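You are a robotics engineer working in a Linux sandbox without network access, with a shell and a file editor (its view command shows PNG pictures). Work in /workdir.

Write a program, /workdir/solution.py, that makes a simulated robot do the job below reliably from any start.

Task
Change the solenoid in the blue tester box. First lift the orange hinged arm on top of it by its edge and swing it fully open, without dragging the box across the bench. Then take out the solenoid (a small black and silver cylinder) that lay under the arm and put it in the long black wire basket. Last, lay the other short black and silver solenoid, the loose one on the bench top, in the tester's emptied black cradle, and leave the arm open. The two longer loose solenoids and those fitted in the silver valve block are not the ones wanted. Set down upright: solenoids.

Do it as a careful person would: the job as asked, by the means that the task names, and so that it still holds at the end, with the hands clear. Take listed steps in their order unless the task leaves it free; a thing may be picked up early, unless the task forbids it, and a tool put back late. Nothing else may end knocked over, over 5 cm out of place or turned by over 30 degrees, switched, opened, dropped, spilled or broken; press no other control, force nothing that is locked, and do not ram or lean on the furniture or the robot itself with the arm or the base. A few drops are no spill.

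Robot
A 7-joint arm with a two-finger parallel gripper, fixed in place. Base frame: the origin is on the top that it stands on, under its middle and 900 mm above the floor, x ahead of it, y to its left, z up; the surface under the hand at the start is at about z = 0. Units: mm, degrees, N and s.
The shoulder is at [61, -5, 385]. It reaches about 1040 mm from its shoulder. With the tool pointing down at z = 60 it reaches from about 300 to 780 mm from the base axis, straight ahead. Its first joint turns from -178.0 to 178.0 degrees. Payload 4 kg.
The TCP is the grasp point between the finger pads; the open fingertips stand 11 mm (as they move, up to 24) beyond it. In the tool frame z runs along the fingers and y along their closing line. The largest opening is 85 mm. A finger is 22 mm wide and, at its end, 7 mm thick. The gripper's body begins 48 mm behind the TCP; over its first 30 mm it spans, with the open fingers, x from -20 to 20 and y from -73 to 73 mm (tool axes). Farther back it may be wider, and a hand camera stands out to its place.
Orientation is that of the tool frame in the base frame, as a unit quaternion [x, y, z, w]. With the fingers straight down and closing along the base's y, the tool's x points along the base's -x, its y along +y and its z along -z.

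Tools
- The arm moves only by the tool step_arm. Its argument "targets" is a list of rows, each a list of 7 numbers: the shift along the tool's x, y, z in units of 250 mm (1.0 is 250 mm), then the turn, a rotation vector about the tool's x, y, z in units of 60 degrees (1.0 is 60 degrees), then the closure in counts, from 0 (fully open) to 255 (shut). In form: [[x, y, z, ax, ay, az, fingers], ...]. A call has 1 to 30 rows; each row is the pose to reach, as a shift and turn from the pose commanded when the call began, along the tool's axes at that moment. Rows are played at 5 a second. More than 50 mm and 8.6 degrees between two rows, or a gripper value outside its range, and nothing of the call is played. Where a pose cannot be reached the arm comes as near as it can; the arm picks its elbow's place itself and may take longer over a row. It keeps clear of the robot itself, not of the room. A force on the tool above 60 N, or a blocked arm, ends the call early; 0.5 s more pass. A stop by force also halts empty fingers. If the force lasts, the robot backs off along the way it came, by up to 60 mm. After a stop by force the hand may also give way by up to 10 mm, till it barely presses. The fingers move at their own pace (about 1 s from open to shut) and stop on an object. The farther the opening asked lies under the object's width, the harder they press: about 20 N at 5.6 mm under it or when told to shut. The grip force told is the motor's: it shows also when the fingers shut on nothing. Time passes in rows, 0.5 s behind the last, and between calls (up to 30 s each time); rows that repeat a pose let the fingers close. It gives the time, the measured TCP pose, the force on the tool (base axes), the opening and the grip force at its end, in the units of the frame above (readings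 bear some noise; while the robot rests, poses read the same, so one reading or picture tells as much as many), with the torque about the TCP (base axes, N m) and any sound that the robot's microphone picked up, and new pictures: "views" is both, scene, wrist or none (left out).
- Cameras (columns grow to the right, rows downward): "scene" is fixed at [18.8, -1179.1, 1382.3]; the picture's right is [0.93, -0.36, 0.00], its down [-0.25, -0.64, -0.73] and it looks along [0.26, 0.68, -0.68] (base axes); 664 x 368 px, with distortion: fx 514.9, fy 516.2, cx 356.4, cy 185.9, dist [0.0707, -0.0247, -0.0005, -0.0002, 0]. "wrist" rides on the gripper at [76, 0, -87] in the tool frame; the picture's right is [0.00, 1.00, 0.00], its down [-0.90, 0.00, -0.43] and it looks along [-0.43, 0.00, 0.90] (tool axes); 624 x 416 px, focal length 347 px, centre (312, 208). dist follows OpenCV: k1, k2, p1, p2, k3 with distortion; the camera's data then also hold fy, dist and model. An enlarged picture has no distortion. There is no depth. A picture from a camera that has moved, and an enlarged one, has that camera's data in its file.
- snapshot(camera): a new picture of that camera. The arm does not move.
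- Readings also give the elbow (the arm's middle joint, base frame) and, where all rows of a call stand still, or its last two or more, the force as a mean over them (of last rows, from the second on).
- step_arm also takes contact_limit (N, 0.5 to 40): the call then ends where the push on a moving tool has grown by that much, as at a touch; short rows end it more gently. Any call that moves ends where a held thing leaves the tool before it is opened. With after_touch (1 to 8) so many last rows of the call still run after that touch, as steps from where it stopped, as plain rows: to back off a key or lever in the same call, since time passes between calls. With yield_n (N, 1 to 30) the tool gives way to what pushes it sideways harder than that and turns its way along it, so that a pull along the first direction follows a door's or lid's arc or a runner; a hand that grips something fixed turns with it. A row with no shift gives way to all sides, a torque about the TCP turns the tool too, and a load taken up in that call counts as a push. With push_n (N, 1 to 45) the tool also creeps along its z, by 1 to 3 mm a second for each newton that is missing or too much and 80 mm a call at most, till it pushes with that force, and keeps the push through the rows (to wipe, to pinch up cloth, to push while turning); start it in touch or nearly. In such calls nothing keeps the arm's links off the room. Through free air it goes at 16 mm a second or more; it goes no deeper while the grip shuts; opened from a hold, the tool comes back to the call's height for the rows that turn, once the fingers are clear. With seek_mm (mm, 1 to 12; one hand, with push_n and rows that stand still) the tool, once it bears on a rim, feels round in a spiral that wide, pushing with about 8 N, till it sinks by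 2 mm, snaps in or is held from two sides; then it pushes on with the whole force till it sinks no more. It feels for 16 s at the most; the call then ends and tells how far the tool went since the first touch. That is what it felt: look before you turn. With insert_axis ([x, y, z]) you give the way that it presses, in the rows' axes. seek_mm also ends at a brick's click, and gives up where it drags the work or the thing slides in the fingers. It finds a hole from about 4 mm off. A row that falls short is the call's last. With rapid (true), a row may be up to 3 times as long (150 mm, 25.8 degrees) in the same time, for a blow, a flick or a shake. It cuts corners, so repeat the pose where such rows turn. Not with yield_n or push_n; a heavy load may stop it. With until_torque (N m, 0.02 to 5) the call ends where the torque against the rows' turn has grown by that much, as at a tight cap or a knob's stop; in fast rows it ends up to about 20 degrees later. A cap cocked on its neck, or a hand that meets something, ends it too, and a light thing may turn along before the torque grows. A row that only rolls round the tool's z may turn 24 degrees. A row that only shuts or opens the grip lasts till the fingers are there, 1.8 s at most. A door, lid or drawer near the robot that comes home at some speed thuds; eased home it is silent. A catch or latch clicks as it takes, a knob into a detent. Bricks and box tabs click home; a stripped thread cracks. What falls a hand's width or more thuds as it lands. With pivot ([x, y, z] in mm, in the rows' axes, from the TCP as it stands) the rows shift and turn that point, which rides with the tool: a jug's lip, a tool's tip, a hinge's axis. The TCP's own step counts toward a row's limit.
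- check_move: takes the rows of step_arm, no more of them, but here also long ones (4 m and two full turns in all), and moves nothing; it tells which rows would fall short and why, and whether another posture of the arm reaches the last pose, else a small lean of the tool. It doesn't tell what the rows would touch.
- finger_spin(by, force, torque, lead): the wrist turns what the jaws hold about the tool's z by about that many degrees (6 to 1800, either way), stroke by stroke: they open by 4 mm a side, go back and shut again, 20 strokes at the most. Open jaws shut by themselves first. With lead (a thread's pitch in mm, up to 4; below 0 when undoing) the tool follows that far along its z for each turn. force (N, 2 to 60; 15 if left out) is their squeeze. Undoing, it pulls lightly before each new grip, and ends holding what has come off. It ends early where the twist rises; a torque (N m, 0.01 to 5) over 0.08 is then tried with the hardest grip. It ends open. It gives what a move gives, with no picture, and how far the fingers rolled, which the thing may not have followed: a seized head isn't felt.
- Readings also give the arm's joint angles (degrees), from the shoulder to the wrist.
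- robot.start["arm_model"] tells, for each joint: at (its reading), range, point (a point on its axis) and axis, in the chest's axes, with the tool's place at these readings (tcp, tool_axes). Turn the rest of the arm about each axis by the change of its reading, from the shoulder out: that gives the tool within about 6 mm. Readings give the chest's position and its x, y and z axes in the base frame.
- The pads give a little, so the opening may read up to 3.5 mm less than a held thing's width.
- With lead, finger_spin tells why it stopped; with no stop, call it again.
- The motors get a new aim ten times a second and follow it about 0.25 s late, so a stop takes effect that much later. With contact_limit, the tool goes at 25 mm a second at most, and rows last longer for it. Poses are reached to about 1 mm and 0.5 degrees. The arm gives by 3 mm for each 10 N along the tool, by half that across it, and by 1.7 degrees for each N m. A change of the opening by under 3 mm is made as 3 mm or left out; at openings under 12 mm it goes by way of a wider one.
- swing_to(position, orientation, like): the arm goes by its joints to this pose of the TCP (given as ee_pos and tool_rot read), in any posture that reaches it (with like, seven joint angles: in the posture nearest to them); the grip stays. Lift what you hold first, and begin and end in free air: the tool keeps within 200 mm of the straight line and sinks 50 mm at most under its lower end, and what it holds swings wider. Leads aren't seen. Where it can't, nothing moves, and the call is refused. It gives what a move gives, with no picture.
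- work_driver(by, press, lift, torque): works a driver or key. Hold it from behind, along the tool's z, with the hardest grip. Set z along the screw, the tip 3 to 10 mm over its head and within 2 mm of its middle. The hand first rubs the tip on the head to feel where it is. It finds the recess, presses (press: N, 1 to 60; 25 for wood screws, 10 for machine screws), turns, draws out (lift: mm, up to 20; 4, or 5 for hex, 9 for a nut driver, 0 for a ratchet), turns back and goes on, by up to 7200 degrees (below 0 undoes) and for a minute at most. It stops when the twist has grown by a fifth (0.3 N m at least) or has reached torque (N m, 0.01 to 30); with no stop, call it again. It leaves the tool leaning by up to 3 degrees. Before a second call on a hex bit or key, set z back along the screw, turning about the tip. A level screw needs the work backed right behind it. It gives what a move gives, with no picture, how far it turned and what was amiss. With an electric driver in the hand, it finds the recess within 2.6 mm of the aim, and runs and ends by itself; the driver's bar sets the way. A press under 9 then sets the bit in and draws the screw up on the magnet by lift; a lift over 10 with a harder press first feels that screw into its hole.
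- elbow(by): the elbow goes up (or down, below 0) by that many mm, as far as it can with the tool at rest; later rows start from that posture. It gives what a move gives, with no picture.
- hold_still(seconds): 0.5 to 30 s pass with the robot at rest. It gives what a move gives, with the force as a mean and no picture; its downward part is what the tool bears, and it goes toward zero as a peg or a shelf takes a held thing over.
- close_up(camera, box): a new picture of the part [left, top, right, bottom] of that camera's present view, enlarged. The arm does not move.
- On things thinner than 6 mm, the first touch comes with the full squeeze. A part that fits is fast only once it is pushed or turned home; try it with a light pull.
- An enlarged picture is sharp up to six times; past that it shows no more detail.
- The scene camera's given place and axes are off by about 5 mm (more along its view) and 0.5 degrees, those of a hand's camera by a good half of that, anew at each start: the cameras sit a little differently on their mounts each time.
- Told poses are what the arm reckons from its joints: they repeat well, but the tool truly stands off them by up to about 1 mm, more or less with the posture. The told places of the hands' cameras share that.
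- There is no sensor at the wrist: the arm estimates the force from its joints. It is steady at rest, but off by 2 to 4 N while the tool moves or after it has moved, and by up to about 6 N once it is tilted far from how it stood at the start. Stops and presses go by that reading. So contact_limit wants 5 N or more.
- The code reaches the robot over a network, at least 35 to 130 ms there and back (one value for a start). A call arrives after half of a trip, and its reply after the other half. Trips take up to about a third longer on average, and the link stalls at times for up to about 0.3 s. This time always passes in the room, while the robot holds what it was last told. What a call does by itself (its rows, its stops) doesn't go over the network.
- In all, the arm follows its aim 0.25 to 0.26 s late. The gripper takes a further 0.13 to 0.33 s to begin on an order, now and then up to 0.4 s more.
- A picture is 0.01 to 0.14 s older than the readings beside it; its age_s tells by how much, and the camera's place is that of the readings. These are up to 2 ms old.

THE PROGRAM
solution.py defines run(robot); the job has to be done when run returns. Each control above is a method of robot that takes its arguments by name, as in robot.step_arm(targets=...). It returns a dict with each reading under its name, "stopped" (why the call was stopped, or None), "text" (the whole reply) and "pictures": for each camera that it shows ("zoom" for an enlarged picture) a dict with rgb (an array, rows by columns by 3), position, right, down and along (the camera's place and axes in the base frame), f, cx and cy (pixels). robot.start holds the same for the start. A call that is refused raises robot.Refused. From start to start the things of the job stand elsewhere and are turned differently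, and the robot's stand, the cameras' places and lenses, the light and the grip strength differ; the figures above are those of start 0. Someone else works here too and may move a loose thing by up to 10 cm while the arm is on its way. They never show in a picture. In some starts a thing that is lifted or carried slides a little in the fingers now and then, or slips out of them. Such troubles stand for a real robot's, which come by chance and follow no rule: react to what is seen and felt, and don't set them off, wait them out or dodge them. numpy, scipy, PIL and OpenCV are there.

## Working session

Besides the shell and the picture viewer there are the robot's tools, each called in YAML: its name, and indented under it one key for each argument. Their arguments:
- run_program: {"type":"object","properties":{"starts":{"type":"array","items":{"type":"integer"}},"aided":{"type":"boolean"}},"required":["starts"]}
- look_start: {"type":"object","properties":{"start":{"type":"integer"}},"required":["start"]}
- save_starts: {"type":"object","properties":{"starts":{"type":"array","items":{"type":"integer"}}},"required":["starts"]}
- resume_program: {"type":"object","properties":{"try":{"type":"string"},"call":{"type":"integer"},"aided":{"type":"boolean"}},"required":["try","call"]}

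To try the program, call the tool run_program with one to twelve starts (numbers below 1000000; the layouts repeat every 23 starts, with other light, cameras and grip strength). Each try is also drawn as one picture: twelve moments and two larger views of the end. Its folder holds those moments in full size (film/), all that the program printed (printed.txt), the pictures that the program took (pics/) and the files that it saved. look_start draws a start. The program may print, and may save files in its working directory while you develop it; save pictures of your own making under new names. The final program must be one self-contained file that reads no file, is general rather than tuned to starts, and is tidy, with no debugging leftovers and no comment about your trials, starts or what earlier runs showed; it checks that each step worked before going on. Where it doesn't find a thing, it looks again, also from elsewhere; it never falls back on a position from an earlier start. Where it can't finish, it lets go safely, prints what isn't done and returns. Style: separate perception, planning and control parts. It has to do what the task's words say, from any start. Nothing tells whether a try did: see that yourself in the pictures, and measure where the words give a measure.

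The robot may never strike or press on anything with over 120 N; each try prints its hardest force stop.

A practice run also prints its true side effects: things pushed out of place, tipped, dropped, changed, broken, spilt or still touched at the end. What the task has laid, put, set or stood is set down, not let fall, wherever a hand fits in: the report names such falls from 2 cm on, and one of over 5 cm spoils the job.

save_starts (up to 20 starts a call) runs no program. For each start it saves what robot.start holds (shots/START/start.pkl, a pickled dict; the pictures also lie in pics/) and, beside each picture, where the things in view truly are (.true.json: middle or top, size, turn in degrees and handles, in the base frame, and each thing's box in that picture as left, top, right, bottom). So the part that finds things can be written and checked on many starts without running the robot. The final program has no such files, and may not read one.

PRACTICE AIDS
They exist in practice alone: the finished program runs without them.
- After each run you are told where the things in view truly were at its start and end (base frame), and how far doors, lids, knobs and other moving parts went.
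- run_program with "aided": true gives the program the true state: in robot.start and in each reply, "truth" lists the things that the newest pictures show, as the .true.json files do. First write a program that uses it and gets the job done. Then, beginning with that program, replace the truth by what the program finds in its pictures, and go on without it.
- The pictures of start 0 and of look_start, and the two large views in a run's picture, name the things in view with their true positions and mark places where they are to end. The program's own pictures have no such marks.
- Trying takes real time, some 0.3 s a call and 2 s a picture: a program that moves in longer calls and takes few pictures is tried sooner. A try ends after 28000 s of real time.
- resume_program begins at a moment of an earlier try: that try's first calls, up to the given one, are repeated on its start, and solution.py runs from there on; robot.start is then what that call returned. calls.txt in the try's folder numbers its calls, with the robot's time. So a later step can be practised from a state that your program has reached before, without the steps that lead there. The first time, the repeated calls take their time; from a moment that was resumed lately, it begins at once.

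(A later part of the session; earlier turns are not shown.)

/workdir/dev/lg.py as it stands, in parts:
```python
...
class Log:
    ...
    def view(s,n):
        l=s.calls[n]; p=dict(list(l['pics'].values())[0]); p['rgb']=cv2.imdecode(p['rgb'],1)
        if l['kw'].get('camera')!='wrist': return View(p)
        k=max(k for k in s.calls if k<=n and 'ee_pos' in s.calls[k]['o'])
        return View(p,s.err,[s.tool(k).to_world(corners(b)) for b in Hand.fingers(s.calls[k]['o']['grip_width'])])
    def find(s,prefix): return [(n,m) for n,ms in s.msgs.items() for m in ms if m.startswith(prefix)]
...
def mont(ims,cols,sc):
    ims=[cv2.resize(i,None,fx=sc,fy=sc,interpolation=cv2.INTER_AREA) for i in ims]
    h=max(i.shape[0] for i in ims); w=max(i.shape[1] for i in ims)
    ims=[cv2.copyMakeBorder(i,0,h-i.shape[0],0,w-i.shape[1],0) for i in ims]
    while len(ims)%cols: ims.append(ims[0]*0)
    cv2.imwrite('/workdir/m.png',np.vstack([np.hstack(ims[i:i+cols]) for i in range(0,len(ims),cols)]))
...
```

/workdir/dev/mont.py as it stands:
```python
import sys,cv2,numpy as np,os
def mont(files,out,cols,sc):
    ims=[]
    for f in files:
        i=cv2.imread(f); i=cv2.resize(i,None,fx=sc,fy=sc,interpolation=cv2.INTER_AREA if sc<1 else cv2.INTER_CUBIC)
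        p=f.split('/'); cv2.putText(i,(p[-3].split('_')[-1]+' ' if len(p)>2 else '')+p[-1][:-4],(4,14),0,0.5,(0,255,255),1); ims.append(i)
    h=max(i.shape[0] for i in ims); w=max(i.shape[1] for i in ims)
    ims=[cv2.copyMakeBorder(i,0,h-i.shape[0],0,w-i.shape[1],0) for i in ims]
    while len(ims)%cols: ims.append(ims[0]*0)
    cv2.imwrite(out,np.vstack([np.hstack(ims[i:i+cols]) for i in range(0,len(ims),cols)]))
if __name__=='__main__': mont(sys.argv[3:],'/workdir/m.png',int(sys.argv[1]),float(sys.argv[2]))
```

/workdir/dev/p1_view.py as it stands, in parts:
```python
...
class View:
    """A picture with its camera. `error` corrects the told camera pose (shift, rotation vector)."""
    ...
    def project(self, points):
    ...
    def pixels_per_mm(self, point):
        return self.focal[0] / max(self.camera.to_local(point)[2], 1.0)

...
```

run_program:
  starts: [24,25,27,28,32,35,38,45]
  aided: true

```text
start 24: the program ran to its end; ended at 351 s after 248 calls; force stops 0; side effects: lockup solenoid tipped; spare solenoid was dropped, not set down; lockup solenoid was dropped, not set down; lock-up solenoid was let fall 6 cm into its place; picture: runs/014_start24/film.png
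truly, at the start (base frame, mm): probe arm middle [526.0, 74.0, 115.0], turned to 0.1 degrees (shut -9.0, open 106.0); spare solenoid middle [515.0, 51.0, 94.0], turned -45.0 degrees; mesh basket top [868.0, -75.0, 5.0], turned -57.0 degrees; lock-up solenoid middle [219.0, -417.0, 16.0], turned -57.0 degrees; tester cradle top [509.0, 57.0, 79.0], turned -45.0 degrees; solenoid tester middle [509.0, 57.0, 60.0], turned -45.0 degrees; tester on key middle [480.0, -29.0, 35.0], slid to -0.0 (shut 0.0, open 2.0); test key middle [509.0, -57.0, 35.0], slid to -0.0 (shut 0.0, open 2.0); solenoid tester plug middle [688.0, 292.0, 200.0], turned -45.0 degrees
truly, at the end (base frame, mm): probe arm middle [564.0, 112.0, 152.0], turned to 106.0 degrees (shut -9.0, open 106.0); spare solenoid middle [815.0, -20.0, 19.0], turned -133.0 degrees; mesh basket top [866.0, -77.0, 5.0], turned -56.0 degrees; lock-up solenoid middle [565.0, -4.0, 87.0], turned -41.0 degrees; tester cradle top [509.0, 57.0, 79.0], turned -45.0 degrees; solenoid tester middle [509.0, 57.0, 60.0], turned -45.0 degrees; tester on key middle [480.0, -29.0, 35.0], slid to -0.0 (shut 0.0, open 2.0); test key middle [509.0, -57.0, 35.0], slid to -0.0 (shut 0.0, open 2.0); solenoid tester plug middle [688.0, 292.0, 200.0], turned -45.0 degrees; solenoid tester cord middle [628.0, 229.0, 38.0]; servo cover middle [339.0, -85.0, 6.0], turned -45.0 degrees; steel parts dish middle [438.0, -170.0, 21.0], turned -45.0 degrees; funnel middle [240.0, 14.0, 63.0], turned -45.0 degrees; bath lid middle [276.0, 361.0, 205.0], turned -45.0 degrees; mesh basket middle [866.0, -77.0, 72.0], turned -56.0 degrees; ultrasonic bath middle [276.0, 361.0, 93.0], turned -45.0 degrees
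truly, parts that move: probe arm turns from -9 (shut) to 106 (open) degrees: 0.1 at the start, 0.1 to 106 on the way, 106 at the end; tester on key slides from 0 (shut) to 2 (open) mm: -0 at the start, -0 to -0 on the way, -0 at the end; test key slides from 0 (shut) to 2 (open) mm: -0 at the start, -0 to -0 on the way, -0 at the end; pliers handle turns from 0 (shut) to 24 (open) degrees: -0 at the start, -0 to -0 on the way, -0 at the end

start 25: the program ran to its end; ended at 278 s after 192 calls; force stops 0; side effects: lockup solenoid tipped; lockup solenoid was dropped, not set down; lock-up solenoid was let fall 17 cm into its place; picture: runs/014_start25/film.png
truly, at the start (base frame, mm): probe arm middle [526.0, 74.0, 115.0], turned to 0.1 degrees (shut -9.0, open 106.0); spare solenoid middle [515.0, 51.0, 94.0], turned -45.0 degrees; mesh basket top [920.0, -75.0, 5.0], turned -38.0 degrees; lock-up solenoid middle [302.0, -225.0, 16.0], turned 80.0 degrees; tester cradle top [509.0, 57.0, 79.0], turned -45.0 degrees; solenoid tester middle [509.0, 57.0, 60.0], turned -45.0 degrees; ultrasonic bath plug middle [490.0, 490.0, 270.0], turned -45.0 degrees; bath lid middle [276.0, 361.0, 205.0], turned -45.0 degrees; solenoid tester plug middle [688.0, 292.0, 200.0], turned -45.0 degrees; ultrasonic bath cord middle [447.0, 474.0, 68.0]; ultrasonic bath middle [276.0, 361.0, 93.0], turned -45.0 degrees; bath heat key middle [280.0, 224.0, 45.0], slid to -0.0 (shut 0.0, open 2.0); bath start key middle [252.0, 252.0, 45.0], slid to -0.0 (shut 0.0, open 2.0); solenoid tester cord middle [628.0, 229.0, 38.0]; lid middle [205.0, 629.0, 216.0], turned -45.0 degrees
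truly, at the end (base frame, mm): probe arm middle [564.0, 112.0, 152.0], turned to 106.0 degrees (shut -9.0, open 106.0); spare solenoid middle [470.0, 112.0, 91.0], turned 70.0 degrees; mesh basket top [920.0, -75.0, 5.0], turned -38.0 degrees; lock-up solenoid middle [822.0, 7.0, 15.0], turned -93.0 degrees; tester cradle top [509.0, 57.0, 79.0], turned -45.0 degrees; solenoid tester middle [509.0, 57.0, 60.0], turned -45.0 degrees; mesh basket middle [920.0, -75.0, 72.0], turned -38.0 degrees; valve body bolt middle [708.0, -300.0, 4.0], turned 175.0 degrees; solenoid tester plug middle [688.0, 292.0, 200.0], turned -45.0 degrees; valve body bolt middle [703.0, -314.0, 4.0], turned 178.0 degrees; valve body bolt middle [700.0, -334.0, 4.0], turned -156.0 degrees; filter cover middle [1201.0, -331.0, 263.0], turned -51.0 degrees; valve body bolt middle [701.0, -346.0, 4.0], turned 176.0 degrees; test key middle [509.0, -57.0, 35.0], slid to -0.0 (shut 0.0, open 2.0)
truly, parts that move: probe arm turns from -9 (shut) to 106 (open) degrees: 0.1 at the start, 0.1 to 106 on the way, 106 at the end; bath heat key slides from 0 (shut) to 2 (open) mm: -0 at the start, -0 to -0 on the way, -0 at the end; bath start key slides from 0 (shut) to 2 (open) mm: -0 at the start, -0 to -0 on the way, -0 at the end; tester on key slides from 0 (shut) to 2 (open) mm: -0 at the start, -0 to -0 on the way, -0 at the end; test key slides from 0 (shut) to 2 (open) mm: -0 at the start, -0 to -0 on the way, -0 at the end; pliers handle turns from 0 (shut) to 24 (open) degrees: -0 at the start, -0 to -0 on the way, -0 at the end

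start 27: the program crashed; ended at 110 s after 73 calls; force stops 0; side effects: none; picture: runs/014_start27/film.png
truly, at the start (base frame, mm): probe arm middle [597.0, 74.0, 115.0], turned to 0.1 degrees (shut -9.0, open 106.0); spare solenoid middle [586.0, 51.0, 94.0], turned -45.0 degrees; mesh basket top [916.0, -106.0, 5.0], turned -30.0 degrees; lock-up solenoid middle [294.0, -270.0, 16.0], turned -81.0 degrees; tester cradle top [580.0, 57.0, 79.0], turned -45.0 degrees; solenoid tester middle [580.0, 57.0, 60.0], turned -45.0 degrees; steel parts dish middle [509.0, -170.0, 21.0], turned -45.0 degrees; test key middle [579.0, -57.0, 35.0], slid to -0.0 (shut 0.0, open 2.0); servo cover middle [410.0, -85.0, 6.0], turned -45.0 degrees; tester on key middle [551.0, -29.0, 35.0], slid to -0.0 (shut 0.0, open 2.0)
truly, at the end (base frame, mm): probe arm middle [635.0, 112.0, 152.0], turned to 106.0 degrees (shut -9.0, open 106.0); spare solenoid middle [586.0, 51.0, 95.0], turned -45.0 degrees; lock-up solenoid middle [294.0, -270.0, 16.0], turned -81.0 degrees; tester cradle top [580.0, 57.0, 79.0], turned -45.0 degrees; solenoid tester middle [580.0, 57.0, 60.0], turned -45.0 degrees; ultrasonic bath plug middle [561.0, 490.0, 270.0], turned -45.0 degrees; lid middle [276.0, 629.0, 216.0], turned -45.0 degrees; bath lid middle [346.0, 361.0, 205.0], turned -45.0 degrees; ultrasonic bath cord middle [517.0, 474.0, 68.0]; gearbox fluid bottle middle [276.0, 629.0, 112.0], turned -45.0 degrees; ultrasonic bath middle [346.0, 361.0, 93.0], turned -45.0 degrees; press lever middle [77.0, 671.0, 370.0], turned to -0.0 degrees (shut 0.0, open 126.0); measuring jug middle [127.0, 467.0, 73.0], turned 45.0 degrees; bath start key middle [322.0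, 252.0, 45.0], slid to -0.0 (shut 0.0, open 2.0); bath heat key middle [351.0, 224.0, 45.0], slid to -0.0 (shut 0.0, open 2.0); solenoid tester plug middle [759.0, 292.0, 200.0], turned -45.0 degrees
truly, parts that move: probe arm turns from -9 (shut) to 106 (open) degrees: 0.1 at the start, 0.1 to 106 on the way, 106 at the end; test key slides from 0 (shut) to 2 (open) mm: -0 at the start, -0 to -0 on the way, -0 at the end; tester on key slides from 0 (shut) to 2 (open) mm: -0 at the start, -0 to -0 on the way, -0 at the end; bath heat key slides from 0 (shut) to 2 (open) mm: -0 at the start, -0 to -0 on the way, -0 at the end; bath start key slides from 0 (shut) to 2 (open) mm: -0 at the start, -0 to -0 on the way, -0 at the end; pliers handle turns from 0 (shut) to 24 (open) degrees: -0 at the start, -0 to -0 on the way, -0 at the end; press lever turns from 0 (shut) to 126 (open) degrees: -0 at the start, -0 to -0 on the way, -0 at the end
Traceback (most recent call last):
  File "solution.py", line 1570, in run
    try: _run(_Spy(robot))
         ~~~~^^^^^^^^^^^^^
  File "solution.py", line 1584, in _run
    job.open_tester(); finder.measure_basket()
                       ~~~~~~~~~~~~~~~~~~~~~^^
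  File "solution.py", line 1271, in measure_basket
    self.arm.travel(pose)
    ~~~~~~~~~~~~~~~^^^^^^
  File "solution.py", line 1159, in travel
    self.move(self.kinematics.route(self.tool, goal))
    ~~~~~~~~~^^^^^^^^^^^^^^^^^^^^^^^^^^^^^^^^^^^^^^^^
  File "solution.py", line 1121, in move
    raise Blocked("the hand met something")
<run_path>.Blocked: the hand met something

start 28: the program ran to its end; ended at 305 s after 209 calls; force stops 0; side effects: lockup solenoid tipped; picture: runs/014_start28/film.png
truly, at the start (base frame, mm): probe arm middle [455.0, 215.0, 115.0], turned to 0.1 degrees (shut -9.0, open 106.0); spare solenoid middle [444.0, 192.0, 94.0], turned -45.0 degrees; lock-up solenoid middle [350.0, -166.0, 16.0], turned -55.0 degrees; tester cradle top [438.0, 198.0, 79.0], turned -45.0 degrees; solenoid tester middle [438.0, 198.0, 60.0], turned -45.0 degrees; bath lid middle [205.0, 502.0, 205.0], turned -45.0 degrees; ultrasonic bath plug middle [419.0, 632.0, 270.0], turned -45.0 degrees; ultrasonic bath middle [205.0, 502.0, 93.0], turned -45.0 degrees; solenoid tester plug middle [617.0, 434.0, 200.0], turned -45.0 degrees
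truly, at the end (base frame, mm): probe arm middle [494.0, 254.0, 152.0], turned to 106.0 degrees (shut -9.0, open 106.0); spare solenoid middle [442.0, 205.0, 99.0], turned 46.0 degrees; lock-up solenoid middle [430.0, 246.0, 97.0], turned 59.0 degrees; tester cradle top [438.0, 198.0, 79.0], turned -45.0 degrees; solenoid tester middle [438.0, 198.0, 60.0], turned -45.0 degrees; solenoid tester plug middle [617.0, 434.0, 200.0], turned -45.0 degrees; solenoid tester cord middle [558.0, 370.0, 38.0]; servo cover middle [269.0, 57.0, 6.0], turned -45.0 degrees; steel parts dish middle [368.0, -28.0, 21.0], turned -45.0 degrees; funnel middle [170.0, 156.0, 63.0], turned -45.0 degrees; bath lid middle [205.0, 502.0, 205.0], turned -45.0 degrees; ultrasonic bath middle [205.0, 502.0, 93.0], turned -45.0 degrees; ultrasonic bath plug middle [419.0, 632.0, 270.0], turned -45.0 degrees; ultrasonic bath cord middle [376.0, 615.0, 68.0]
truly, parts that move: probe arm turns from -9 (shut) to 106 (open) degrees: 0.1 at the start, 0.1 to 106 on the way, 106 at the end; tester on key slides from 0 (shut) to 2 (open) mm: -0 at the start, -0 to -0 on the way, -0 at the end; test key slides from 0 (shut) to 2 (open) mm: -0 at the start, -0 to -0 on the way, -0 at the end; pliers handle turns from 0 (shut) to 24 (open) degrees: -0 at the start, -0 to -0 on the way, -0 at the end

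start 32: the program ran to its end; ended at 254 s after 187 calls; force stops 0; side effects: lockup solenoid tipped; spare solenoid was dropped, not set down; lock-up solenoid was let fall 4 cm into its place; picture: runs/014_start32/film.png
truly, at the start (base frame, mm): probe arm middle [562.0, 109.0, 115.0], turned to 0.1 degrees (shut -9.0, open 106.0); spare solenoid middle [550.0, 86.0, 94.0], turned -45.0 degrees; lock-up solenoid middle [503.0, -326.0, 16.0], turned -50.0 degrees; tester cradle top [544.0, 92.0, 79.0], turned -45.0 degrees; solenoid tester middle [544.0, 92.0, 60.0], turned -45.0 degrees; steel parts dish middle [474.0, -134.0, 21.0], turned -45.0 degrees; test key middle [544.0, -22.0, 35.0], slid to -0.0 (shut 0.0, open 2.0); servo cover middle [375.0, -49.0, 6.0], turned -45.0 degrees; tester on key middle [516.0, 7.0, 35.0], slid to -0.0 (shut 0.0, open 2.0)
truly, at the end (base frame, mm): probe arm middle [600.0, 147.0, 152.0], turned to 106.0 degrees (shut -9.0, open 106.0); spare solenoid middle [597.0, 120.0, 86.0], turned 121.0 degrees; lock-up solenoid middle [524.0, 113.0, 94.0], turned 119.0 degrees; tester cradle top [544.0, 92.0, 79.0], turned -45.0 degrees; solenoid tester middle [544.0, 92.0, 60.0], turned -45.0 degrees; tester on key middle [516.0, 7.0, 35.0], slid to -0.0 (shut 0.0, open 2.0); test key middle [544.0, -22.0, 35.0], slid to -0.0 (shut 0.0, open 2.0); solenoid tester plug middle [723.0, 328.0, 200.0], turned -45.0 degrees; solenoid tester cord middle [664.0, 264.0, 38.0]; servo cover middle [375.0, -49.0, 6.0], turned -45.0 degrees; steel parts dish middle [474.0, -134.0, 21.0], turned -45.0 degrees; funnel middle [276.0, 50.0, 63.0], turned -45.0 degrees; bath lid middle [311.0, 396.0, 205.0],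 turned -45.0 degrees; ultrasonic bath middle [311.0, 396.0, 93.0], turned -45.0 degrees; ultrasonic bath plug middle [525.0, 526.0, 270.0], turned -45.0 degrees
truly, parts that move: probe arm turns from -9 (shut) to 106 (open) degrees: 0.1 at the start, 0.1 to 106 on the way, 106 at the end; test key slides from 0 (shut) to 2 (open) mm: -0 at the start, -0 to -0 on the way, -0 at the end; tester on key slides from 0 (shut) to 2 (open) mm: -0 at the start, -0 to -0 on the way, -0 at the end; pliers handle turns from 0 (shut) to 24 (open) degrees: -0 at the start, -0 to -0 on the way, -0 at the end

start 35: the program ran to its end; ended at 408 s after 274 calls; force stops 0; side effects: lockup solenoid tipped; spare solenoid was dropped, not set down; lock-up solenoid was let fall 4 cm into its place; picture: runs/014_start35/film.png
truly, at the start (base frame, mm): probe arm middle [526.0, 74.0, 115.0], turned to 0.1 degrees (shut -9.0, open 106.0); spare solenoid middle [515.0, 51.0, 94.0], turned -45.0 degrees; mesh basket top [833.0, -171.0, 5.0], turned -59.0 degrees; lock-up solenoid middle [218.0, -186.0, 16.0], turned -138.0 degrees; tester cradle top [509.0, 57.0, 79.0], turned -45.0 degrees; solenoid tester middle [509.0, 57.0, 60.0], turned -45.0 degrees; solenoid tester plug middle [688.0, 292.0, 200.0], turned -45.0 degrees; ultrasonic bath plug middle [490.0, 490.0, 270.0], turned -45.0 degrees; bath lid middle [276.0, 361.0, 205.0], turned -45.0 degrees; solenoid tester cord middle [628.0, 229.0, 38.0]; ultrasonic bath cord middle [447.0, 474.0, 68.0]; bath start key middle [252.0, 252.0, 45.0], slid to -0.0 (shut 0.0, open 2.0); ultrasonic bath middle [276.0, 361.0, 93.0], turned -45.0 degrees; tester on key middle [480.0, -29.0, 35.0],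 slid to -0.0 (shut 0.0, open 2.0); test key middle [509.0, -57.0, 35.0], slid to -0.0 (shut 0.0, open 2.0)
truly, at the end (base frame, mm): probe arm middle [564.0, 112.0, 152.0], turned to 106.0 degrees (shut -9.0, open 106.0); spare solenoid middle [736.0, -56.0, 20.0], turned 154.0 degrees; lock-up solenoid middle [438.0, -202.0, 29.0], turned -74.0 degrees; tester cradle top [509.0, 57.0, 79.0], turned -45.0 degrees; solenoid tester middle [509.0, 57.0, 60.0], turned -45.0 degrees; steel parts dish middle [438.0, -170.0, 21.0], turned -45.0 degrees; test key middle [509.0, -57.0, 35.0], slid to -0.0 (shut 0.0, open 2.0); servo cover middle [339.0, -85.0, 6.0], turned -45.0 degrees; tester on key middle [480.0, -29.0, 35.0], slid to -0.0 (shut 0.0, open 2.0); funnel middle [240.0, 14.0, 63.0], turned -45.0 degrees; spacer sleeve middle [659.0, -364.0, 4.0], turned -45.0 degrees; valve body bolt middle [708.0, -300.0, 4.0], turned 175.0 degrees; valve body bolt middle [703.0, -314.0, 4.0], turned 178.0 degrees; valve body bolt middle [700.0, -334.0, 4.0], turned -156.0 degrees; valve body bolt middle [701.0, -346.0, 4.0], turned 176.0 degrees
truly, parts that move: probe arm turns from -9 (shut) to 106 (open) degrees: 0.1 at the start, 0.1 to 106 on the way, 106 at the end; bath start key slides from 0 (shut) to 2 (open) mm: -0 at the start, -0 to -0 on the way, -0 at the end; tester on key slides from 0 (shut) to 2 (open) mm: -0 at the start, -0 to -0 on the way, -0 at the end; test key slides from 0 (shut) to 2 (open) mm: -0 at the start, -0 to -0 on the way, -0 at the end

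start 38: the program ran to its end; ended at 448 s after 278 calls; force stops 0; side effects: spare solenoid was dropped, not set down; lockup solenoid was dropped, not set down; lock-up solenoid was let fall 17 cm into its place; picture: runs/014_start38/film.png
truly, at the start (base frame, mm): probe arm middle [526.0, 74.0, 115.0], turned to 0.1 degrees (shut -9.0, open 106.0); spare solenoid middle [515.0, 51.0, 94.0], turned -45.0 degrees; mesh basket top [875.0, -100.0, 5.0], turned 120.0 degrees; lock-up solenoid middle [148.0, -318.0, 16.0], turned 2.0 degrees; tester cradle top [509.0, 57.0, 79.0], turned -45.0 degrees; solenoid tester middle [509.0, 57.0, 60.0], turned -45.0 degrees; solenoid tester plug middle [688.0, 292.0, 200.0], turned -45.0 degrees; ultrasonic bath plug middle [490.0, 490.0, 270.0], turned -45.0 degrees; bath lid middle [276.0, 361.0, 205.0], turned -45.0 degrees; solenoid tester cord middle [628.0, 229.0, 38.0]
truly, at the end (base frame, mm): probe arm middle [564.0, 112.0, 152.0], turned to 106.0 degrees (shut -9.0, open 106.0); spare solenoid middle [855.0, -11.0, 19.0], turned -60.0 degrees; mesh basket top [872.0, -100.0, 5.0], turned 121.0 degrees; lock-up solenoid middle [812.0, -10.0, 19.0], turned 20.0 degrees; tester cradle top [509.0, 57.0, 79.0], turned -45.0 degrees; solenoid tester middle [509.0, 57.0, 60.0], turned -45.0 degrees; mesh basket middle [872.0, -100.0, 72.0], turned 121.0 degrees; solenoid tester plug middle [688.0, 292.0, 200.0], turned -45.0 degrees; filter cover middle [1201.0, -331.0, 263.0], turned -51.0 degrees
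truly, parts that move: probe arm turns from -9 (shut) to 106 (open) degrees: 0.1 at the start, 0.1 to 106 on the way, 106 at the end; tester on key slides from 0 (shut) to 2 (open) mm: -0 at the start, -0 to -0 on the way, -0 at the end; test key slides from 0 (shut) to 2 (open) mm: -0 at the start, -0 to -0 on the way, -0 at the end; pliers handle turns from 0 (shut) to 24 (open) degrees: -0 at the start, -0 to -0 on the way, -0 at the end

start 45: the program ran to its end; ended at 160 s after 120 calls; force stops 0; side effects: lockup solenoid tipped; lockup solenoid on the floor; lockup solenoid was dropped, not set down; picture: runs/014_start45/film.png
truly, at the start (base frame, mm): probe arm middle [370.0, 474.0, 115.0], turned to 0.1 degrees (shut -9.0, open 106.0); spare solenoid middle [378.0, 450.0, 94.0], turned 0.0 degrees; mesh basket top [779.0, 474.0, 5.0], turned -171.0 degrees; lock-up solenoid middle [367.0, 100.0, 16.0], turned -127.0 degrees; tester cradle top [370.0, 450.0, 79.0], turned 0.0 degrees; solenoid tester middle [370.0, 450.0, 60.0], turned 0.0 degrees; tester on key middle [410.0, 369.0, 35.0], slid to -0.0 (shut 0.0, open 2.0); test key middle [450.0, 369.0, 35.0], slid to -0.0 (shut 0.0, open 2.0); funnel middle [210.0, 230.0, 63.0], turned 0.0 degrees; servo cover middle [350.0, 230.0, 6.0], turned 0.0 degrees; steel parts dish middle [480.0, 240.0, 21.0], turned 0.0 degrees; bath lid middle [-10.0, 500.0, 205.0], turned 0.0 degrees
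truly, at the end (base frame, mm): probe arm middle [370.0, 528.0, 152.0], turned to 106.0 degrees (shut -9.0, open 106.0); spare solenoid middle [360.0, 463.0, 99.0], turned 48.0 degrees; mesh basket top [779.0, 474.0, 5.0], turned -171.0 degrees; lock-up solenoid middle [465.0, -483.0, -888.0], turned 172.0 degrees; tester cradle top [370.0, 450.0, 79.0], turned 0.0 degrees; solenoid tester middle [370.0, 450.0, 60.0], turned 0.0 degrees
truly, parts that move: probe arm turns from -9 (shut) to 106 (open) degrees: 0.1 at the start, 0.1 to 106 on the way, 106 at the end; tester on key slides from 0 (shut) to 2 (open) mm: -0 at the start, -0 to -0 on the way, -0 at the end; test key slides from 0 (shut) to 2 (open) mm: -0 at the start, -0 to -0 on the way, -0 at the end; pliers handle turns from 0 (shut) to 24 (open) degrees: -0 at the start, -0 to -0 on the way, -0 at the end
```

```bash
cd /workdir/dev; grep -h "^stop\|^short\|setback\|no grasp\|^tester\|^arm\|basket fit" ../runs/014_*/debug.txt | cut -c1-150 | head -60; python - <<'EOF'
from lg import *
L=Log('014_start27'); n=max(L.calls)
for k in range(n-4,n+1):
    o=L.calls[k]['o']; print(k,L.calls[k]['name'],len(L.calls[k]['kw'].get('targets',[])),o.get('ee_pos'),o.get('joint angles'),o.get('stopped'))
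print(L.calls[n]['o']['text'][:600])
EOF
```

```text
tester [509.8 56.1] -44.7 [0.4 -0.4 -0.8 0.2 0.2 0.0] 0.08
arm 2.00 0.95
basket fit [868.3 -76.6 0.0] 123.6 0.59 0.40
stop stopped in row 11: the held thing left the tool; the command [555.7 -168.2 247.4] [-0.8 -2.2 -1.2]
setback the solenoid slipped out of the fingers
setback the fingers closed to 44 mm instead of 54
stop stopped in row 9: the held thing left the tool; the commande [276.9 -336.0 244.5] [-1.9 -2.2 -0.7]
setback the solenoid slipped out of the fingers
no grasp
tester [508.3 55.9] -45.0 [-2.1 -0.8 -1.1 -0.1 -0.1 -0.1] 0.10
arm 3.00 0.95
basket fit [917.7 -75.6 0.0] 142.2 0.71 0.21
stop stopped in row 6: the held thing left the tool; the commande [516.4 53.0 153.1] [0.2 -0.9 -4.3]
setback the solenoid slipped out of the fingers
no grasp
stop stopped in row 9: the held thing left the tool; the commande [507.9 -375.9 248.7] [2.8 0.3 -1.2]
setback the solenoid slipped out of the fingers
stop stopped in row 5: the held thing left the tool; the commande [517.7 -373.7 231.1] [0.6 0.8 -2.2]
setback the solenoid slipped out of the fingers
tester [579.3 56.3] -44.7 [-3.0 1.3 0.4 -0.2 0.2 -0.0] 0.18
arm 2.00 0.95
basket fit [957.0 -132.3 0.0] 149.4 0.52 0.06
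basket fit [915.3 -107.8 0.0] 149.4 0.58 0.12
basket fit [915.3 -107.8 0.0] 149.4 0.59 0.12
basket fit [915.3 -107.8 0.0] -30.6 0.59 0.12
basket fit [743.0 21.4 0.0] 138.0 0.14 0.06
basket fit [694.3 102.9 0.0] 43.4 0.12 0.11
basket fit [914.9 -107.5 0.0] 149.4 0.58 0.11
basket fit [915.2 -107.8 0.0] 149.4 0.57 0.11
basket fit [915.3 -107.5 0.0] 149.4 0.57 0.11
basket fit [915.2 -107.8 0.0] -30.6 0.59 0.11
basket fit [915.5 -107.9 0.0] 149.4 0.57 0.15
basket fit [915.2 -107.9 0.0] -30.4 0.56 0.14
basket fit [990.4 -152.1 0.0] 149.4 0.52 0.08
basket fit [990.1 -151.8 0.0] 149.4 0.52 0.08
basket fit [915.2 -107.2 0.0] 149.6 0.59 0.11
basket fit [915.1 -107.5 0.0] 149.4 0.58 0.11
basket fit [915.1 -107.1 0.0] 149.6 0.59 0.11
basket fit [915.1 -107.5 0.0] -30.6 0.59 0.11
basket fit [158.6 663.9 0.0] 159.0 0.08 0.03
basket fit [434.2 581.8 0.0] 157.0 0.11 0.08
stop stopped in row 3: the arm was blocked (forearm on something  [429.6 529.4 304.9] [-1.0 2.4 -1.4]
tester [438.1 196.6] -45.0 [0.1 0.2 -6.0 -0.1 0.2 0.0] 0.12
arm 5.00 0.94
basket fit [873.8 49.4 0.0] 137.4 0.64 0.65
no grasp
short [432.9 208.0 239.7] [436.2 209.0 250.0] [70.2 44.8 63.9 98.6 -35.1 68.7 -122.3] [0.4 1.9 -0.9]
setback the arm could not get there
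tester [543.6 92.6] -45.1 [0.0 1.2 -2.8 -0.5 0.1 0.0] 0.08
arm 5.00 0.93
basket fit [912.3 -106.7 0.0] 146.2 0.64 0.28
no grasp
stop stopped in row 6: the held thing left the tool; the commande [527.4 106.3 113.7] [-0.5 -1.5 5.2]
setback the fingers closed to 47 mm instead of 54
tester [509.2 56.1] -44.8 [1.8 -0.5 0.1 0.1 0.2 0.0] 0.10
arm 2.00 0.95
basket fit [833.7 -172.7 0.0] 120.8 0.63 0.65
tester [509.7 56.7] -44.9 [-3.1 3.7 -9.4 0.2 0.4 0.0] 0.10
arm 2.00 0.95
stop stopped in row 10: the force on the tool changed by as much  [532.1 24.4 128.6] [-0.4 0.2 1.7]
69 step_arm 10 [410.5, 539.4, 304.3] [52.1, 38.9, -7.1, 72.2, 3.5, 52.6, 3.2] None
70 step_arm 2 [412.3, 538.9, 305.3] [51.7, 38.9, -7.3, 72.1, 3.4, 52.7, 3.9] None
71 snapshot 0 None None None
72 snapshot 0 None None None
73 step_arm 21 [429.6, 529.4, 304.9] [50.2, 39.3, -7.0, 71.4, 3.3, 53.2, 4.5] stopped in row 3: the arm was blocked (forearm on something outside); the commanded pose is now the measured one
time_s: 109.9
ee_pos: [429.6, 529.4, 304.9]
tool_rot: [0.852, 0.503, 0.122, -0.073]
force: [-1.0, 2.4, -1.4]
wrist_torque: [-0.43, 0.06, -0.03]
grip_width: 85.1
grasp_force: 0.1
joint angles: [50.2, 39.3, -7.0, 71.4, 3.3, 53.2, 4.5]
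elbow: [234.1, 200.8, 710.9]
joints allow a turn about the tool's z of: [210.0, -200.0]
the forearm leant on something, up to 27 N
chest position: [0.1, 0.1, 385.0]
chest axes: [[1.0, 0.0, 0.0002], [0.0, 1.0, 0.0001], [-0.0002, -0.0001, 1.0]]
stops so far: 1
stopped in row 3: the arm was blocked (forearm on something outside); the commanded pose is now the measured
```

```bash
cd /workdir/dev; python - <<'EOF'
from lg import *
L=Log('014_start28')
for k,l in L.calls.items():
    o=l['o']
    if 'joint angles' in o and abs(o['joint angles'][2])>25 and k>1: print(k,o['ee_pos'],o['joint angles'],o['elbow'],[t for t in o['text'].split('\n') if 'lean' in t or 'reach' in t or 'short' in t])
EOF
ls ../runs/014_start27/film | tail -3; python mont.py 2 1 ../runs/014_start27/film/$(ls ../runs/014_start27/film | tail -1) ../shots/27/pics/000_scene.png ../shots/5/pics/000_scene.png ../shots/22/pics/000_scene.png
```

```text
17 [438.2, 196.8, 250.6] [53.9, 29.3, 38.3, 105.0, -22.4, 53.3, -140.3] [189.0, 165.0, 750.1] []
19 [438.3, 196.8, 250.7] [53.9, 29.3, 38.3, 105.0, -22.4, 53.3, -140.3] [189.0, 165.0, 750.1] []
37 [363.8, -304.0, 400.2] [-11.6, 4.0, 36.4, 107.9, -4.2, 49.0, 4.6] [90.9, -13.1, 803.9] []
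43 [59.9, -430.6, 399.3] [-38.6, 5.1, 56.8, 108.3, -7.9, 49.2, 8.7] [88.0, -33.1, 803.0] []
49 [60.6, -430.6, 399.5] [-38.5, 5.0, 56.8, 108.3, -7.8, 49.2, 8.6] [87.9, -33.0, 804.2] []
50 [487.7, -15.8, 283.3] [31.4, 25.2, 47.0, 106.8, -24.2, 53.0, -97.4] [220.0, 89.1, 764.0] []
51 [438.0, 196.6, 249.4] [60.3, 32.2, 48.4, 105.2, -28.7, 55.6, -134.3] [180.0, 194.0, 738.0] []
54 [438.1, 196.5, 250.6] [60.2, 32.0, 48.5, 105.2, -28.6, 55.8, -134.3] [178.8, 192.9, 739.0] []
56 [438.1, 196.5, 250.5] [60.2, 32.0, 48.5, 105.2, -28.6, 55.8, -134.3] [178.8, 192.9, 739.0] []
57 [446.5, 194.1, 157.5] [55.1, 47.5, 43.3, 99.0, -31.8, 57.0, -134.1] [245.0, 253.0, 665.9] []
59 [445.5, 194.3, 131.7] [54.2, 50.0, 41.6, 99.9, -33.8, 53.9, -132.9] [255.9, 260.1, 651.8] []
60 [445.1, 193.6, 107.1] [53.2, 52.4, 39.9, 100.4, -35.7, 51.1, -131.8] [267.1, 265.1, 637.9] []
61 [445.5, 193.5, 107.1] [53.1, 52.5, 39.9, 100.3, -35.6, 51.2, -131.8] [267.1, 265.1, 637.9] []
62 [446.7, 194.4, 157.1] [55.2, 47.8, 43.4, 98.6, -31.5, 57.4, -134.6] [245.1, 254.1, 664.0] []
66 [443.9, 198.4, 250.0] [49.3, 22.2, 38.1, 120.3, -45.7, 35.7, -115.7] [171.1, 119.0, 772.9] []
67 [443.9, 198.3, 249.9] [49.5, 22.2, 38.3, 120.4, -45.7, 35.5, -116.2] [170.2, 119.1, 773.0] []
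68 [437.8, 196.3, 250.4] [58.7, 31.4, 46.2, 105.1, -27.4, 55.3, -135.4] [182.1, 187.0, 741.8] []
71 [438.7, 196.9, 248.9] [59.0, 31.5, 46.3, 105.3, -27.3, 54.8, -135.6] [181.9, 188.0, 741.1] []
72 [437.4, 196.4, 250.3] [59.2, 31.2, 46.4, 105.5, -27.2, 54.8, -135.7] [179.9, 187.0, 742.0] []
74 [437.7, 196.4, 250.4] [58.6, 31.4, 46.1, 105.1, -27.4, 55.4, -135.4] [181.9, 186.9, 742.2] []
75 [439.1, 198.4, 157.2] [53.5, 40.7, 38.6, 109.9, -36.7, 42.4, -128.3] [230.1, 219.0, 700.8] []
77 [439.2, 199.1, 131.6] [51.8, 43.4, 36.1, 110.8, -39.8, 38.9, -126.3] [246.0, 225.1, 688.0] []
78 [439.4, 199.6, 106.8] [49.7, 46.2, 33.2, 110.8, -42.3, 36.3, -123.7] [263.0, 228.9, 674.1] []
79 [439.4, 199.6, 107.0] [49.7, 46.2, 33.2, 110.7, -42.3, 36.3, -123.7] [263.0, 228.9, 674.1] []
80 [438.7, 198.7, 156.9] [53.6, 40.7, 38.6, 110.1, -36.8, 42.3, -128.2] [229.9, 219.0, 701.1] []
82 [432.2, 191.3, 126.1] [47.4, 52.3, 38.3, 95.5, -35.0, 63.0, -136.8] [292.2, 242.0, 639.1] []
83 [432.6, 192.6, 127.2] [47.5, 52.2, 38.2, 95.3, -34.8, 63.0, -136.7] [290.8, 243.1, 639.0] []
84 [432.3, 192.7, 126.9] [47.8, 52.5, 38.4, 94.9, -34.6, 63.5, -137.1] [291.0, 244.0, 638.0] []
85 [431.9, 192.1, 250.2] [50.5, 41.2, 43.5, 89.8, -26.7, 78.0, -142.6] [243.9, 211.9, 698.8] []
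86 [431.9, 192.2, 250.3] [50.5, 41.2, 43.5, 89.8, -26.7, 78.0, -142.6] [243.9, 211.9, 698.8] []
87 [437.8, 195.9, 249.3] [57.7, 30.9, 44.6, 105.4, -26.5, 54.5, -136.1] [183.9, 182.0, 744.1] []
88 [438.2, 197.1, 250.6] [57.8, 30.9, 44.6, 105.1, -26.5, 54.7, -136.4] [183.1, 181.9, 743.9] []
91 [438.2, 196.5, 249.5] [58.2, 31.1, 44.9, 105.2, -26.2, 54.6, -137.1] [183.0, 183.9, 742.9] []
93 [438.1, 196.5, 249.5] [58.2, 31.1, 44.9, 105.2, -26.3, 54.6, -137.1] [183.0, 183.9, 742.9] []
94 [431.1, 206.8, 157.3] [53.8, 39.9, 36.7, 110.4, -35.3, 41.5, -129.2] [227.0, 215.9, 705.0] []
96 [430.9, 206.8, 132.0] [52.0, 42.6, 34.1, 111.2, -37.9, 38.0, -126.7] [242.0, 222.9, 691.9] []
97 [431.1, 207.3, 106.1] [50.0, 45.4, 31.1, 111.8, -41.1, 34.2, -124.3] [259.1, 227.0, 678.2] []
98 [431.1, 207.4, 106.2] [50.1, 45.4, 31.2, 111.9, -41.1, 34.2, -124.4] [258.0, 227.0, 678.0] []
99 [430.9, 207.1, 157.1] [53.7, 39.8, 36.6, 110.7, -35.6, 41.2, -128.8] [227.0, 216.1, 705.9] []
101 [493.9, -342.2, 251.0] [-24.8, 41.9, 30.2, 79.3, -28.0, 65.4, -36.2] [314.8, -125.1, 695.9] []
104 [492.9, -345.6, 250.9] [-25.8, 42.1, 29.2, 78.6, -27.3, 65.7, -35.9] [313.2, -129.0, 695.2] []
105 [492.9, -345.7, 250.9] [-25.8, 42.1, 29.1, 78.6, -27.3, 65.7, -35.9] [313.0, -130.1, 695.0] []
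121 [430.0, 200.7, 179.9] [51.7, 49.6, 39.0, 88.6, -24.5, 72.6, -131.6] [264.9, 249.0, 654.0] []
122 [430.0, 200.8, 179.9] [51.7, 49.6, 39.0, 88.6, -24.5, 72.6, -131.6] [265.0, 250.2, 653.8] []
123 [430.0, 200.8, 250.7] [52.8, 43.6, 41.2, 85.0, -20.9, 81.2, -133.4] [243.1, 228.9, 686.8] []
124 [430.0, 200.8, 250.6] [52.7, 43.7, 41.2, 85.0, -21.0, 81.3, -133.8] [243.2, 229.0, 686.0] []
125 [438.4, 197.3, 250.0] [58.4, 31.3, 45.3, 104.9, -26.5, 55.0, -136.3] [183.2, 185.8, 742.0] []
128 [437.9, 196.6, 249.3] [58.3, 31.2, 45.3, 105.3, -26.7, 54.8, -136.2] [183.0, 185.2, 742.1] []
130 [437.8, 196.4, 250.5] [58.4, 31.0, 45.4, 105.2, -26.7, 54.9, -136.3] [182.1, 183.9, 743.2] []
131 [324.4, -150.6, 249.4] [-8.7, 13.5, 25.6, 126.2, -9.0, 41.8, 10.3] [159.0, -21.1, 793.1] []
134 [323.3, -151.9, 250.4] [-8.9, 13.3, 25.6, 126.2, -8.8, 41.9, 10.9] [158.1, -20.9, 794.0] []
135 [324.1, -151.1, 250.2] [-8.1, 13.7, 25.7, 125.8, -8.1, 42.4, 9.6] [160.0, -20.0, 793.1] []
137 [324.1, -151.1, 250.2] [-8.1, 13.7, 25.7, 125.8, -8.1, 42.4, 9.7] [160.0, -20.0, 793.1] []
146 [484.2, -383.4, 122.6] [-27.4, 58.6, 30.6, 71.7, -28.9, 62.7, 20.1] [377.0, -171.1, 600.9] []
147 [484.1, -382.8, 74.0] [-27.2, 63.2, 30.5, 72.2, -31.5, 58.4, 21.0] [392.0, -178.1, 571.8] []
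148 [484.1, -382.8, 74.0] [-27.2, 63.2, 30.5, 72.2, -31.5, 58.4, 21.0] [392.0, -178.1, 571.8] []
149 [484.0, -382.7, 250.5] [-25.8, 49.7, 35.2, 65.3, -25.5, 77.8, 17.1] [348.1, -146.9, 654.0] []
150 [484.0, -382.7, 250.5] [-25.9, 49.7, 35.2, 65.3, -25.5, 77.8, 17.0] [348.1, -146.9, 654.0] []
151 [462.7, -363.5, 250.0] [-22.2, 42.4, 35.9, 80.4, -25.6, 65.2, 19.6] [323.0, -115.2, 693.1] []
154 [451.7, -365.5, 249.5] [-23.2, 41.8, 35.8, 81.7, -25.8, 64.9, 20.1] [318.1, -116.9, 696.1] []
155 [452.5, -367.3, 249.6] [-23.4, 42.0, 35.8, 81.3, -25.8, 65.1, 20.1] [317.9, -119.0, 695.1] []
157 [452.3, -367.5, 249.8] [-23.1, 42.0, 36.0, 81.4, -25.6, 65.0, 19.9] [319.0, -118.0, 695.0] []
158 [475.8, -388.0, 77.4] [-29.1, 65.4, 30.4, 66.0, -28.8, 66.0, 23.2] [392.0, -192.0, 557.1] []
160 [476.7, -389.1, 53.1] [-29.5, 67.7, 29.6, 65.4, -29.3, 64.1, 23.3] [396.8, -198.1, 540.9] []
161 [475.3, -388.6, 27.6] [-29.4, 70.0, 29.0, 65.6, -29.6, 61.4, 23.6] [402.0, -199.8, 526.0] []
162 [475.7, -388.7, 27.1] [-29.4, 70.0, 29.0, 65.4, -29.6, 61.5, 23.5] [402.0, -199.8, 526.0] []
163 [476.8, -389.2, 78.4] [-29.5, 65.6, 29.7, 65.0, -27.8, 66.7, 22.4] [391.9, -193.8, 555.7] []
170 [388.9, -284.4, 250.0] [-15.0, 30.4, 37.8, 103.2, -22.3, 54.1, 21.7] [267.0, -63.0, 745.8] []
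173 [397.9, -280.1, 250.2] [-14.3, 30.7, 37.4, 102.4, -22.2, 54.4, 21.1] [270.0, -60.0, 744.9] []
175 [397.9, -280.2, 250.2] [-14.3, 30.7, 37.4, 102.4, -22.2, 54.4, 21.1] [270.0, -60.0, 744.9] []
184 [501.6, -64.1, 247.4] [10.9, 35.4, 29.4, 92.6, -16.0, 64.4, 10.9] [303.1, 41.1, 726.0] []
185 [431.1, 203.7, 152.1] [62.4, 58.3, 58.4, 93.2, -41.6, 73.3, -129.2] [235.0, 315.9, 601.1] []
186 [432.8, 204.2, 139.2] [61.9, 59.6, 57.6, 93.1, -42.5, 72.2, -129.0] [239.0, 319.0, 593.1] []
187 [432.9, 204.3, 139.0] [62.1, 59.5, 57.6, 93.3, -42.6, 71.9, -129.1] [238.0, 319.2, 594.1] []
188 [433.0, 204.0, 139.3] [62.1, 59.4, 57.6, 93.3, -42.5, 71.9, -129.1] [238.0, 319.2, 594.1] []
189 [431.4, 204.3, 242.6] [64.2, 50.4, 62.6, 88.6, -34.2, 82.8, -133.1] [211.2, 291.0, 648.9] []
190 [431.4, 204.3, 242.5] [64.2, 50.4, 62.6, 88.6, -34.2, 82.8, -133.1] [211.2, 291.0, 648.9] []
191 [437.9, 196.4, 250.4] [69.2, 39.4, 66.1, 105.5, -40.6, 63.0, -122.6] [165.0, 250.0, 706.1] []
194 [438.0, 196.5, 250.2] [69.2, 39.4, 66.1, 105.4, -40.6, 63.0, -122.6] [165.2, 251.1, 706.1] []
196 [438.5, 197.1, 250.0] [69.2, 39.4, 66.1, 105.6, -40.9, 62.8, -122.7] [165.1, 249.9, 706.0] []
197 [430.2, 199.6, 249.9] [48.0, 27.1, 28.0, 105.7, -16.0, 51.2, -3.3] [193.9, 140.0, 758.0] []
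205 [432.2, 206.3, 249.9] [66.6, 38.3, 55.4, 99.8, -28.5, 64.0, -89.8] [173.0, 239.8, 712.0] []
206 [436.1, 208.8, 138.8] [66.4, 54.0, 56.7, 103.4, -45.3, 56.8, -116.1] [205.0, 312.1, 628.1] []
207 [436.2, 209.0, 136.0] [66.2, 54.4, 56.5, 103.2, -45.6, 56.9, -116.5] [207.1, 312.2, 625.9] []
208 [436.2, 209.0, 136.4] [66.2, 54.3, 56.5, 103.3, -45.5, 56.9, -116.5] [205.9, 312.1, 626.1] []
209 [432.9, 208.0, 239.7] [70.2, 44.8, 63.9, 98.6, -35.1, 68.7, -122.3] [169.9, 280.1, 678.9] []
09_93s.png
10_104s.png
11_110s.png
```

View /workdir/m.png

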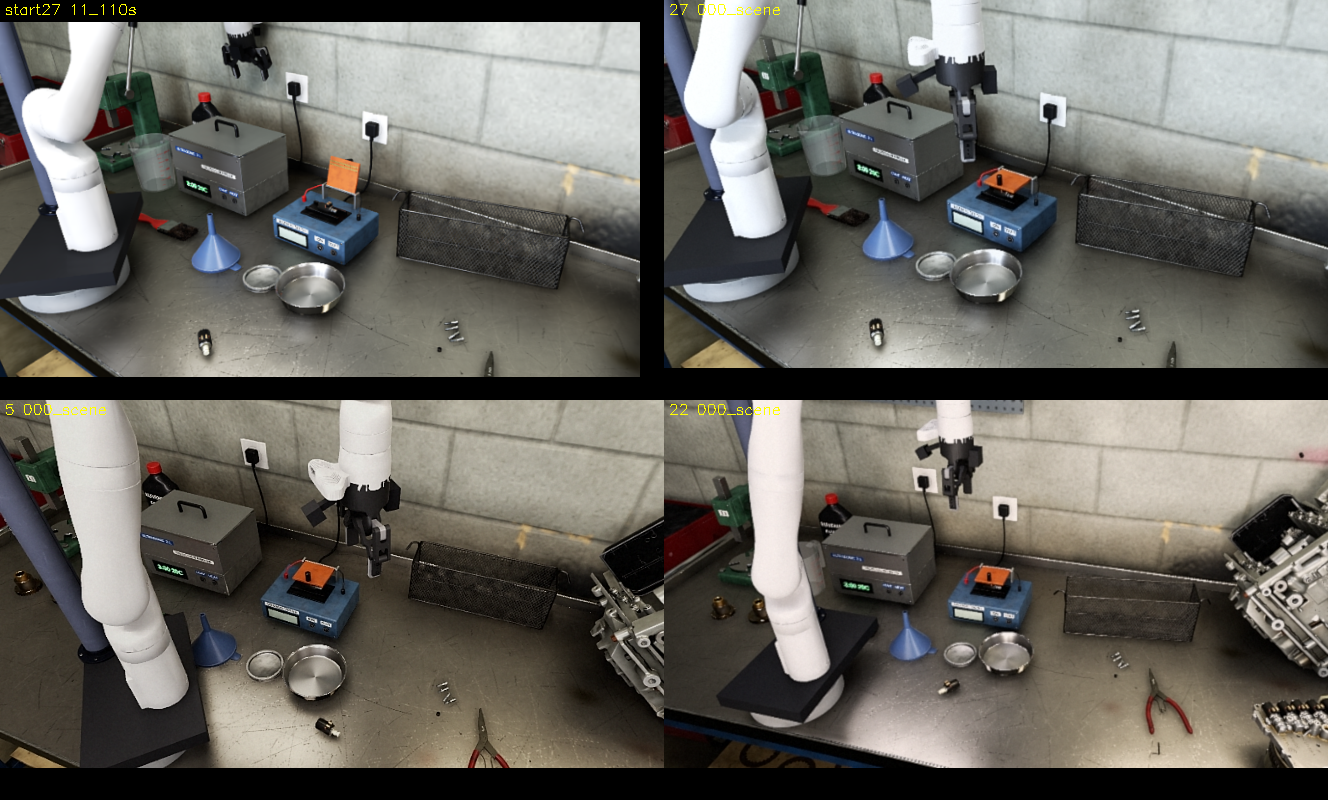

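```bash
cd /workdir/dev; cat > mkdata.py <<'EOF'
from lg import *
D=[]; C=[]
for f in sorted(glob.glob('/workdir/runs/014_*/log.pkl')):
    L=Log(f.split('/')[-2])
    for n,m in L.find('DATA'):
        w=m.split()
        if w[1]=='survey': continue
        v=L.view(n); e=dict(run=L.name,n=n,pic=v.picture,err=L.err if v.hand else np.zeros(6),hand=v.hand,tag=w[1],tester=(L.tester.p,L.tester.R),T=L.calls[n]['T'])
        if w[1]=='cand': e['point']=np.array(m[m.index('[')+1:-1].split(),float); C.append(e)
        else: e['kind']='old' if w[2]=='spare' else 'new'; e['t']=L.calls[n]['T']['spare solenoid' if w[2]=='spare' else 'lock-up solenoid']; D.append(e)
pickle.dump((D,C),open('data.pkl','wb')); print(len(D),len(C))
H=[e for e in D if e['tag']=='hover']; print(len(H)); print(H[3]['t'])
def crop(e):
    v=View(e['pic'],e['err']); c=np.array(e['t']['centre']); u=v.project(c); h=38*v.pixels_per_mm(c)
    M=np.array([[110/h,0,110-u[0]*110/h],[0,110/h,110-u[1]*110/h]]); im=cv2.warpAffine(v.rgb[:,:,::-1],M,(220,220),flags=cv2.INTER_AREA)
    cv2.putText(im,f"{D.index(e) if 0 else [id(x) for x in D].index(id(e))} t{e['t']['tilt']} z{c[2]:.0f}",(2,14),0,.5,(0,255,255),1); return im
mont([crop(e) for e in H if e['t']['tilt']>3 or e['t']['centre'][2] not in (94,95,16)][:42],7,1)
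EOF
python mkdata.py
```

```text
180 132
69
{'name': 'spare solenoid', 'centre': [528.0, -328.0, 15.0], 'size': [51.0, 24.0, 31.0], 'yaw': 54.0, 'tilt': 30, 'foot_top_z': [-4.0, 34.0]}
```

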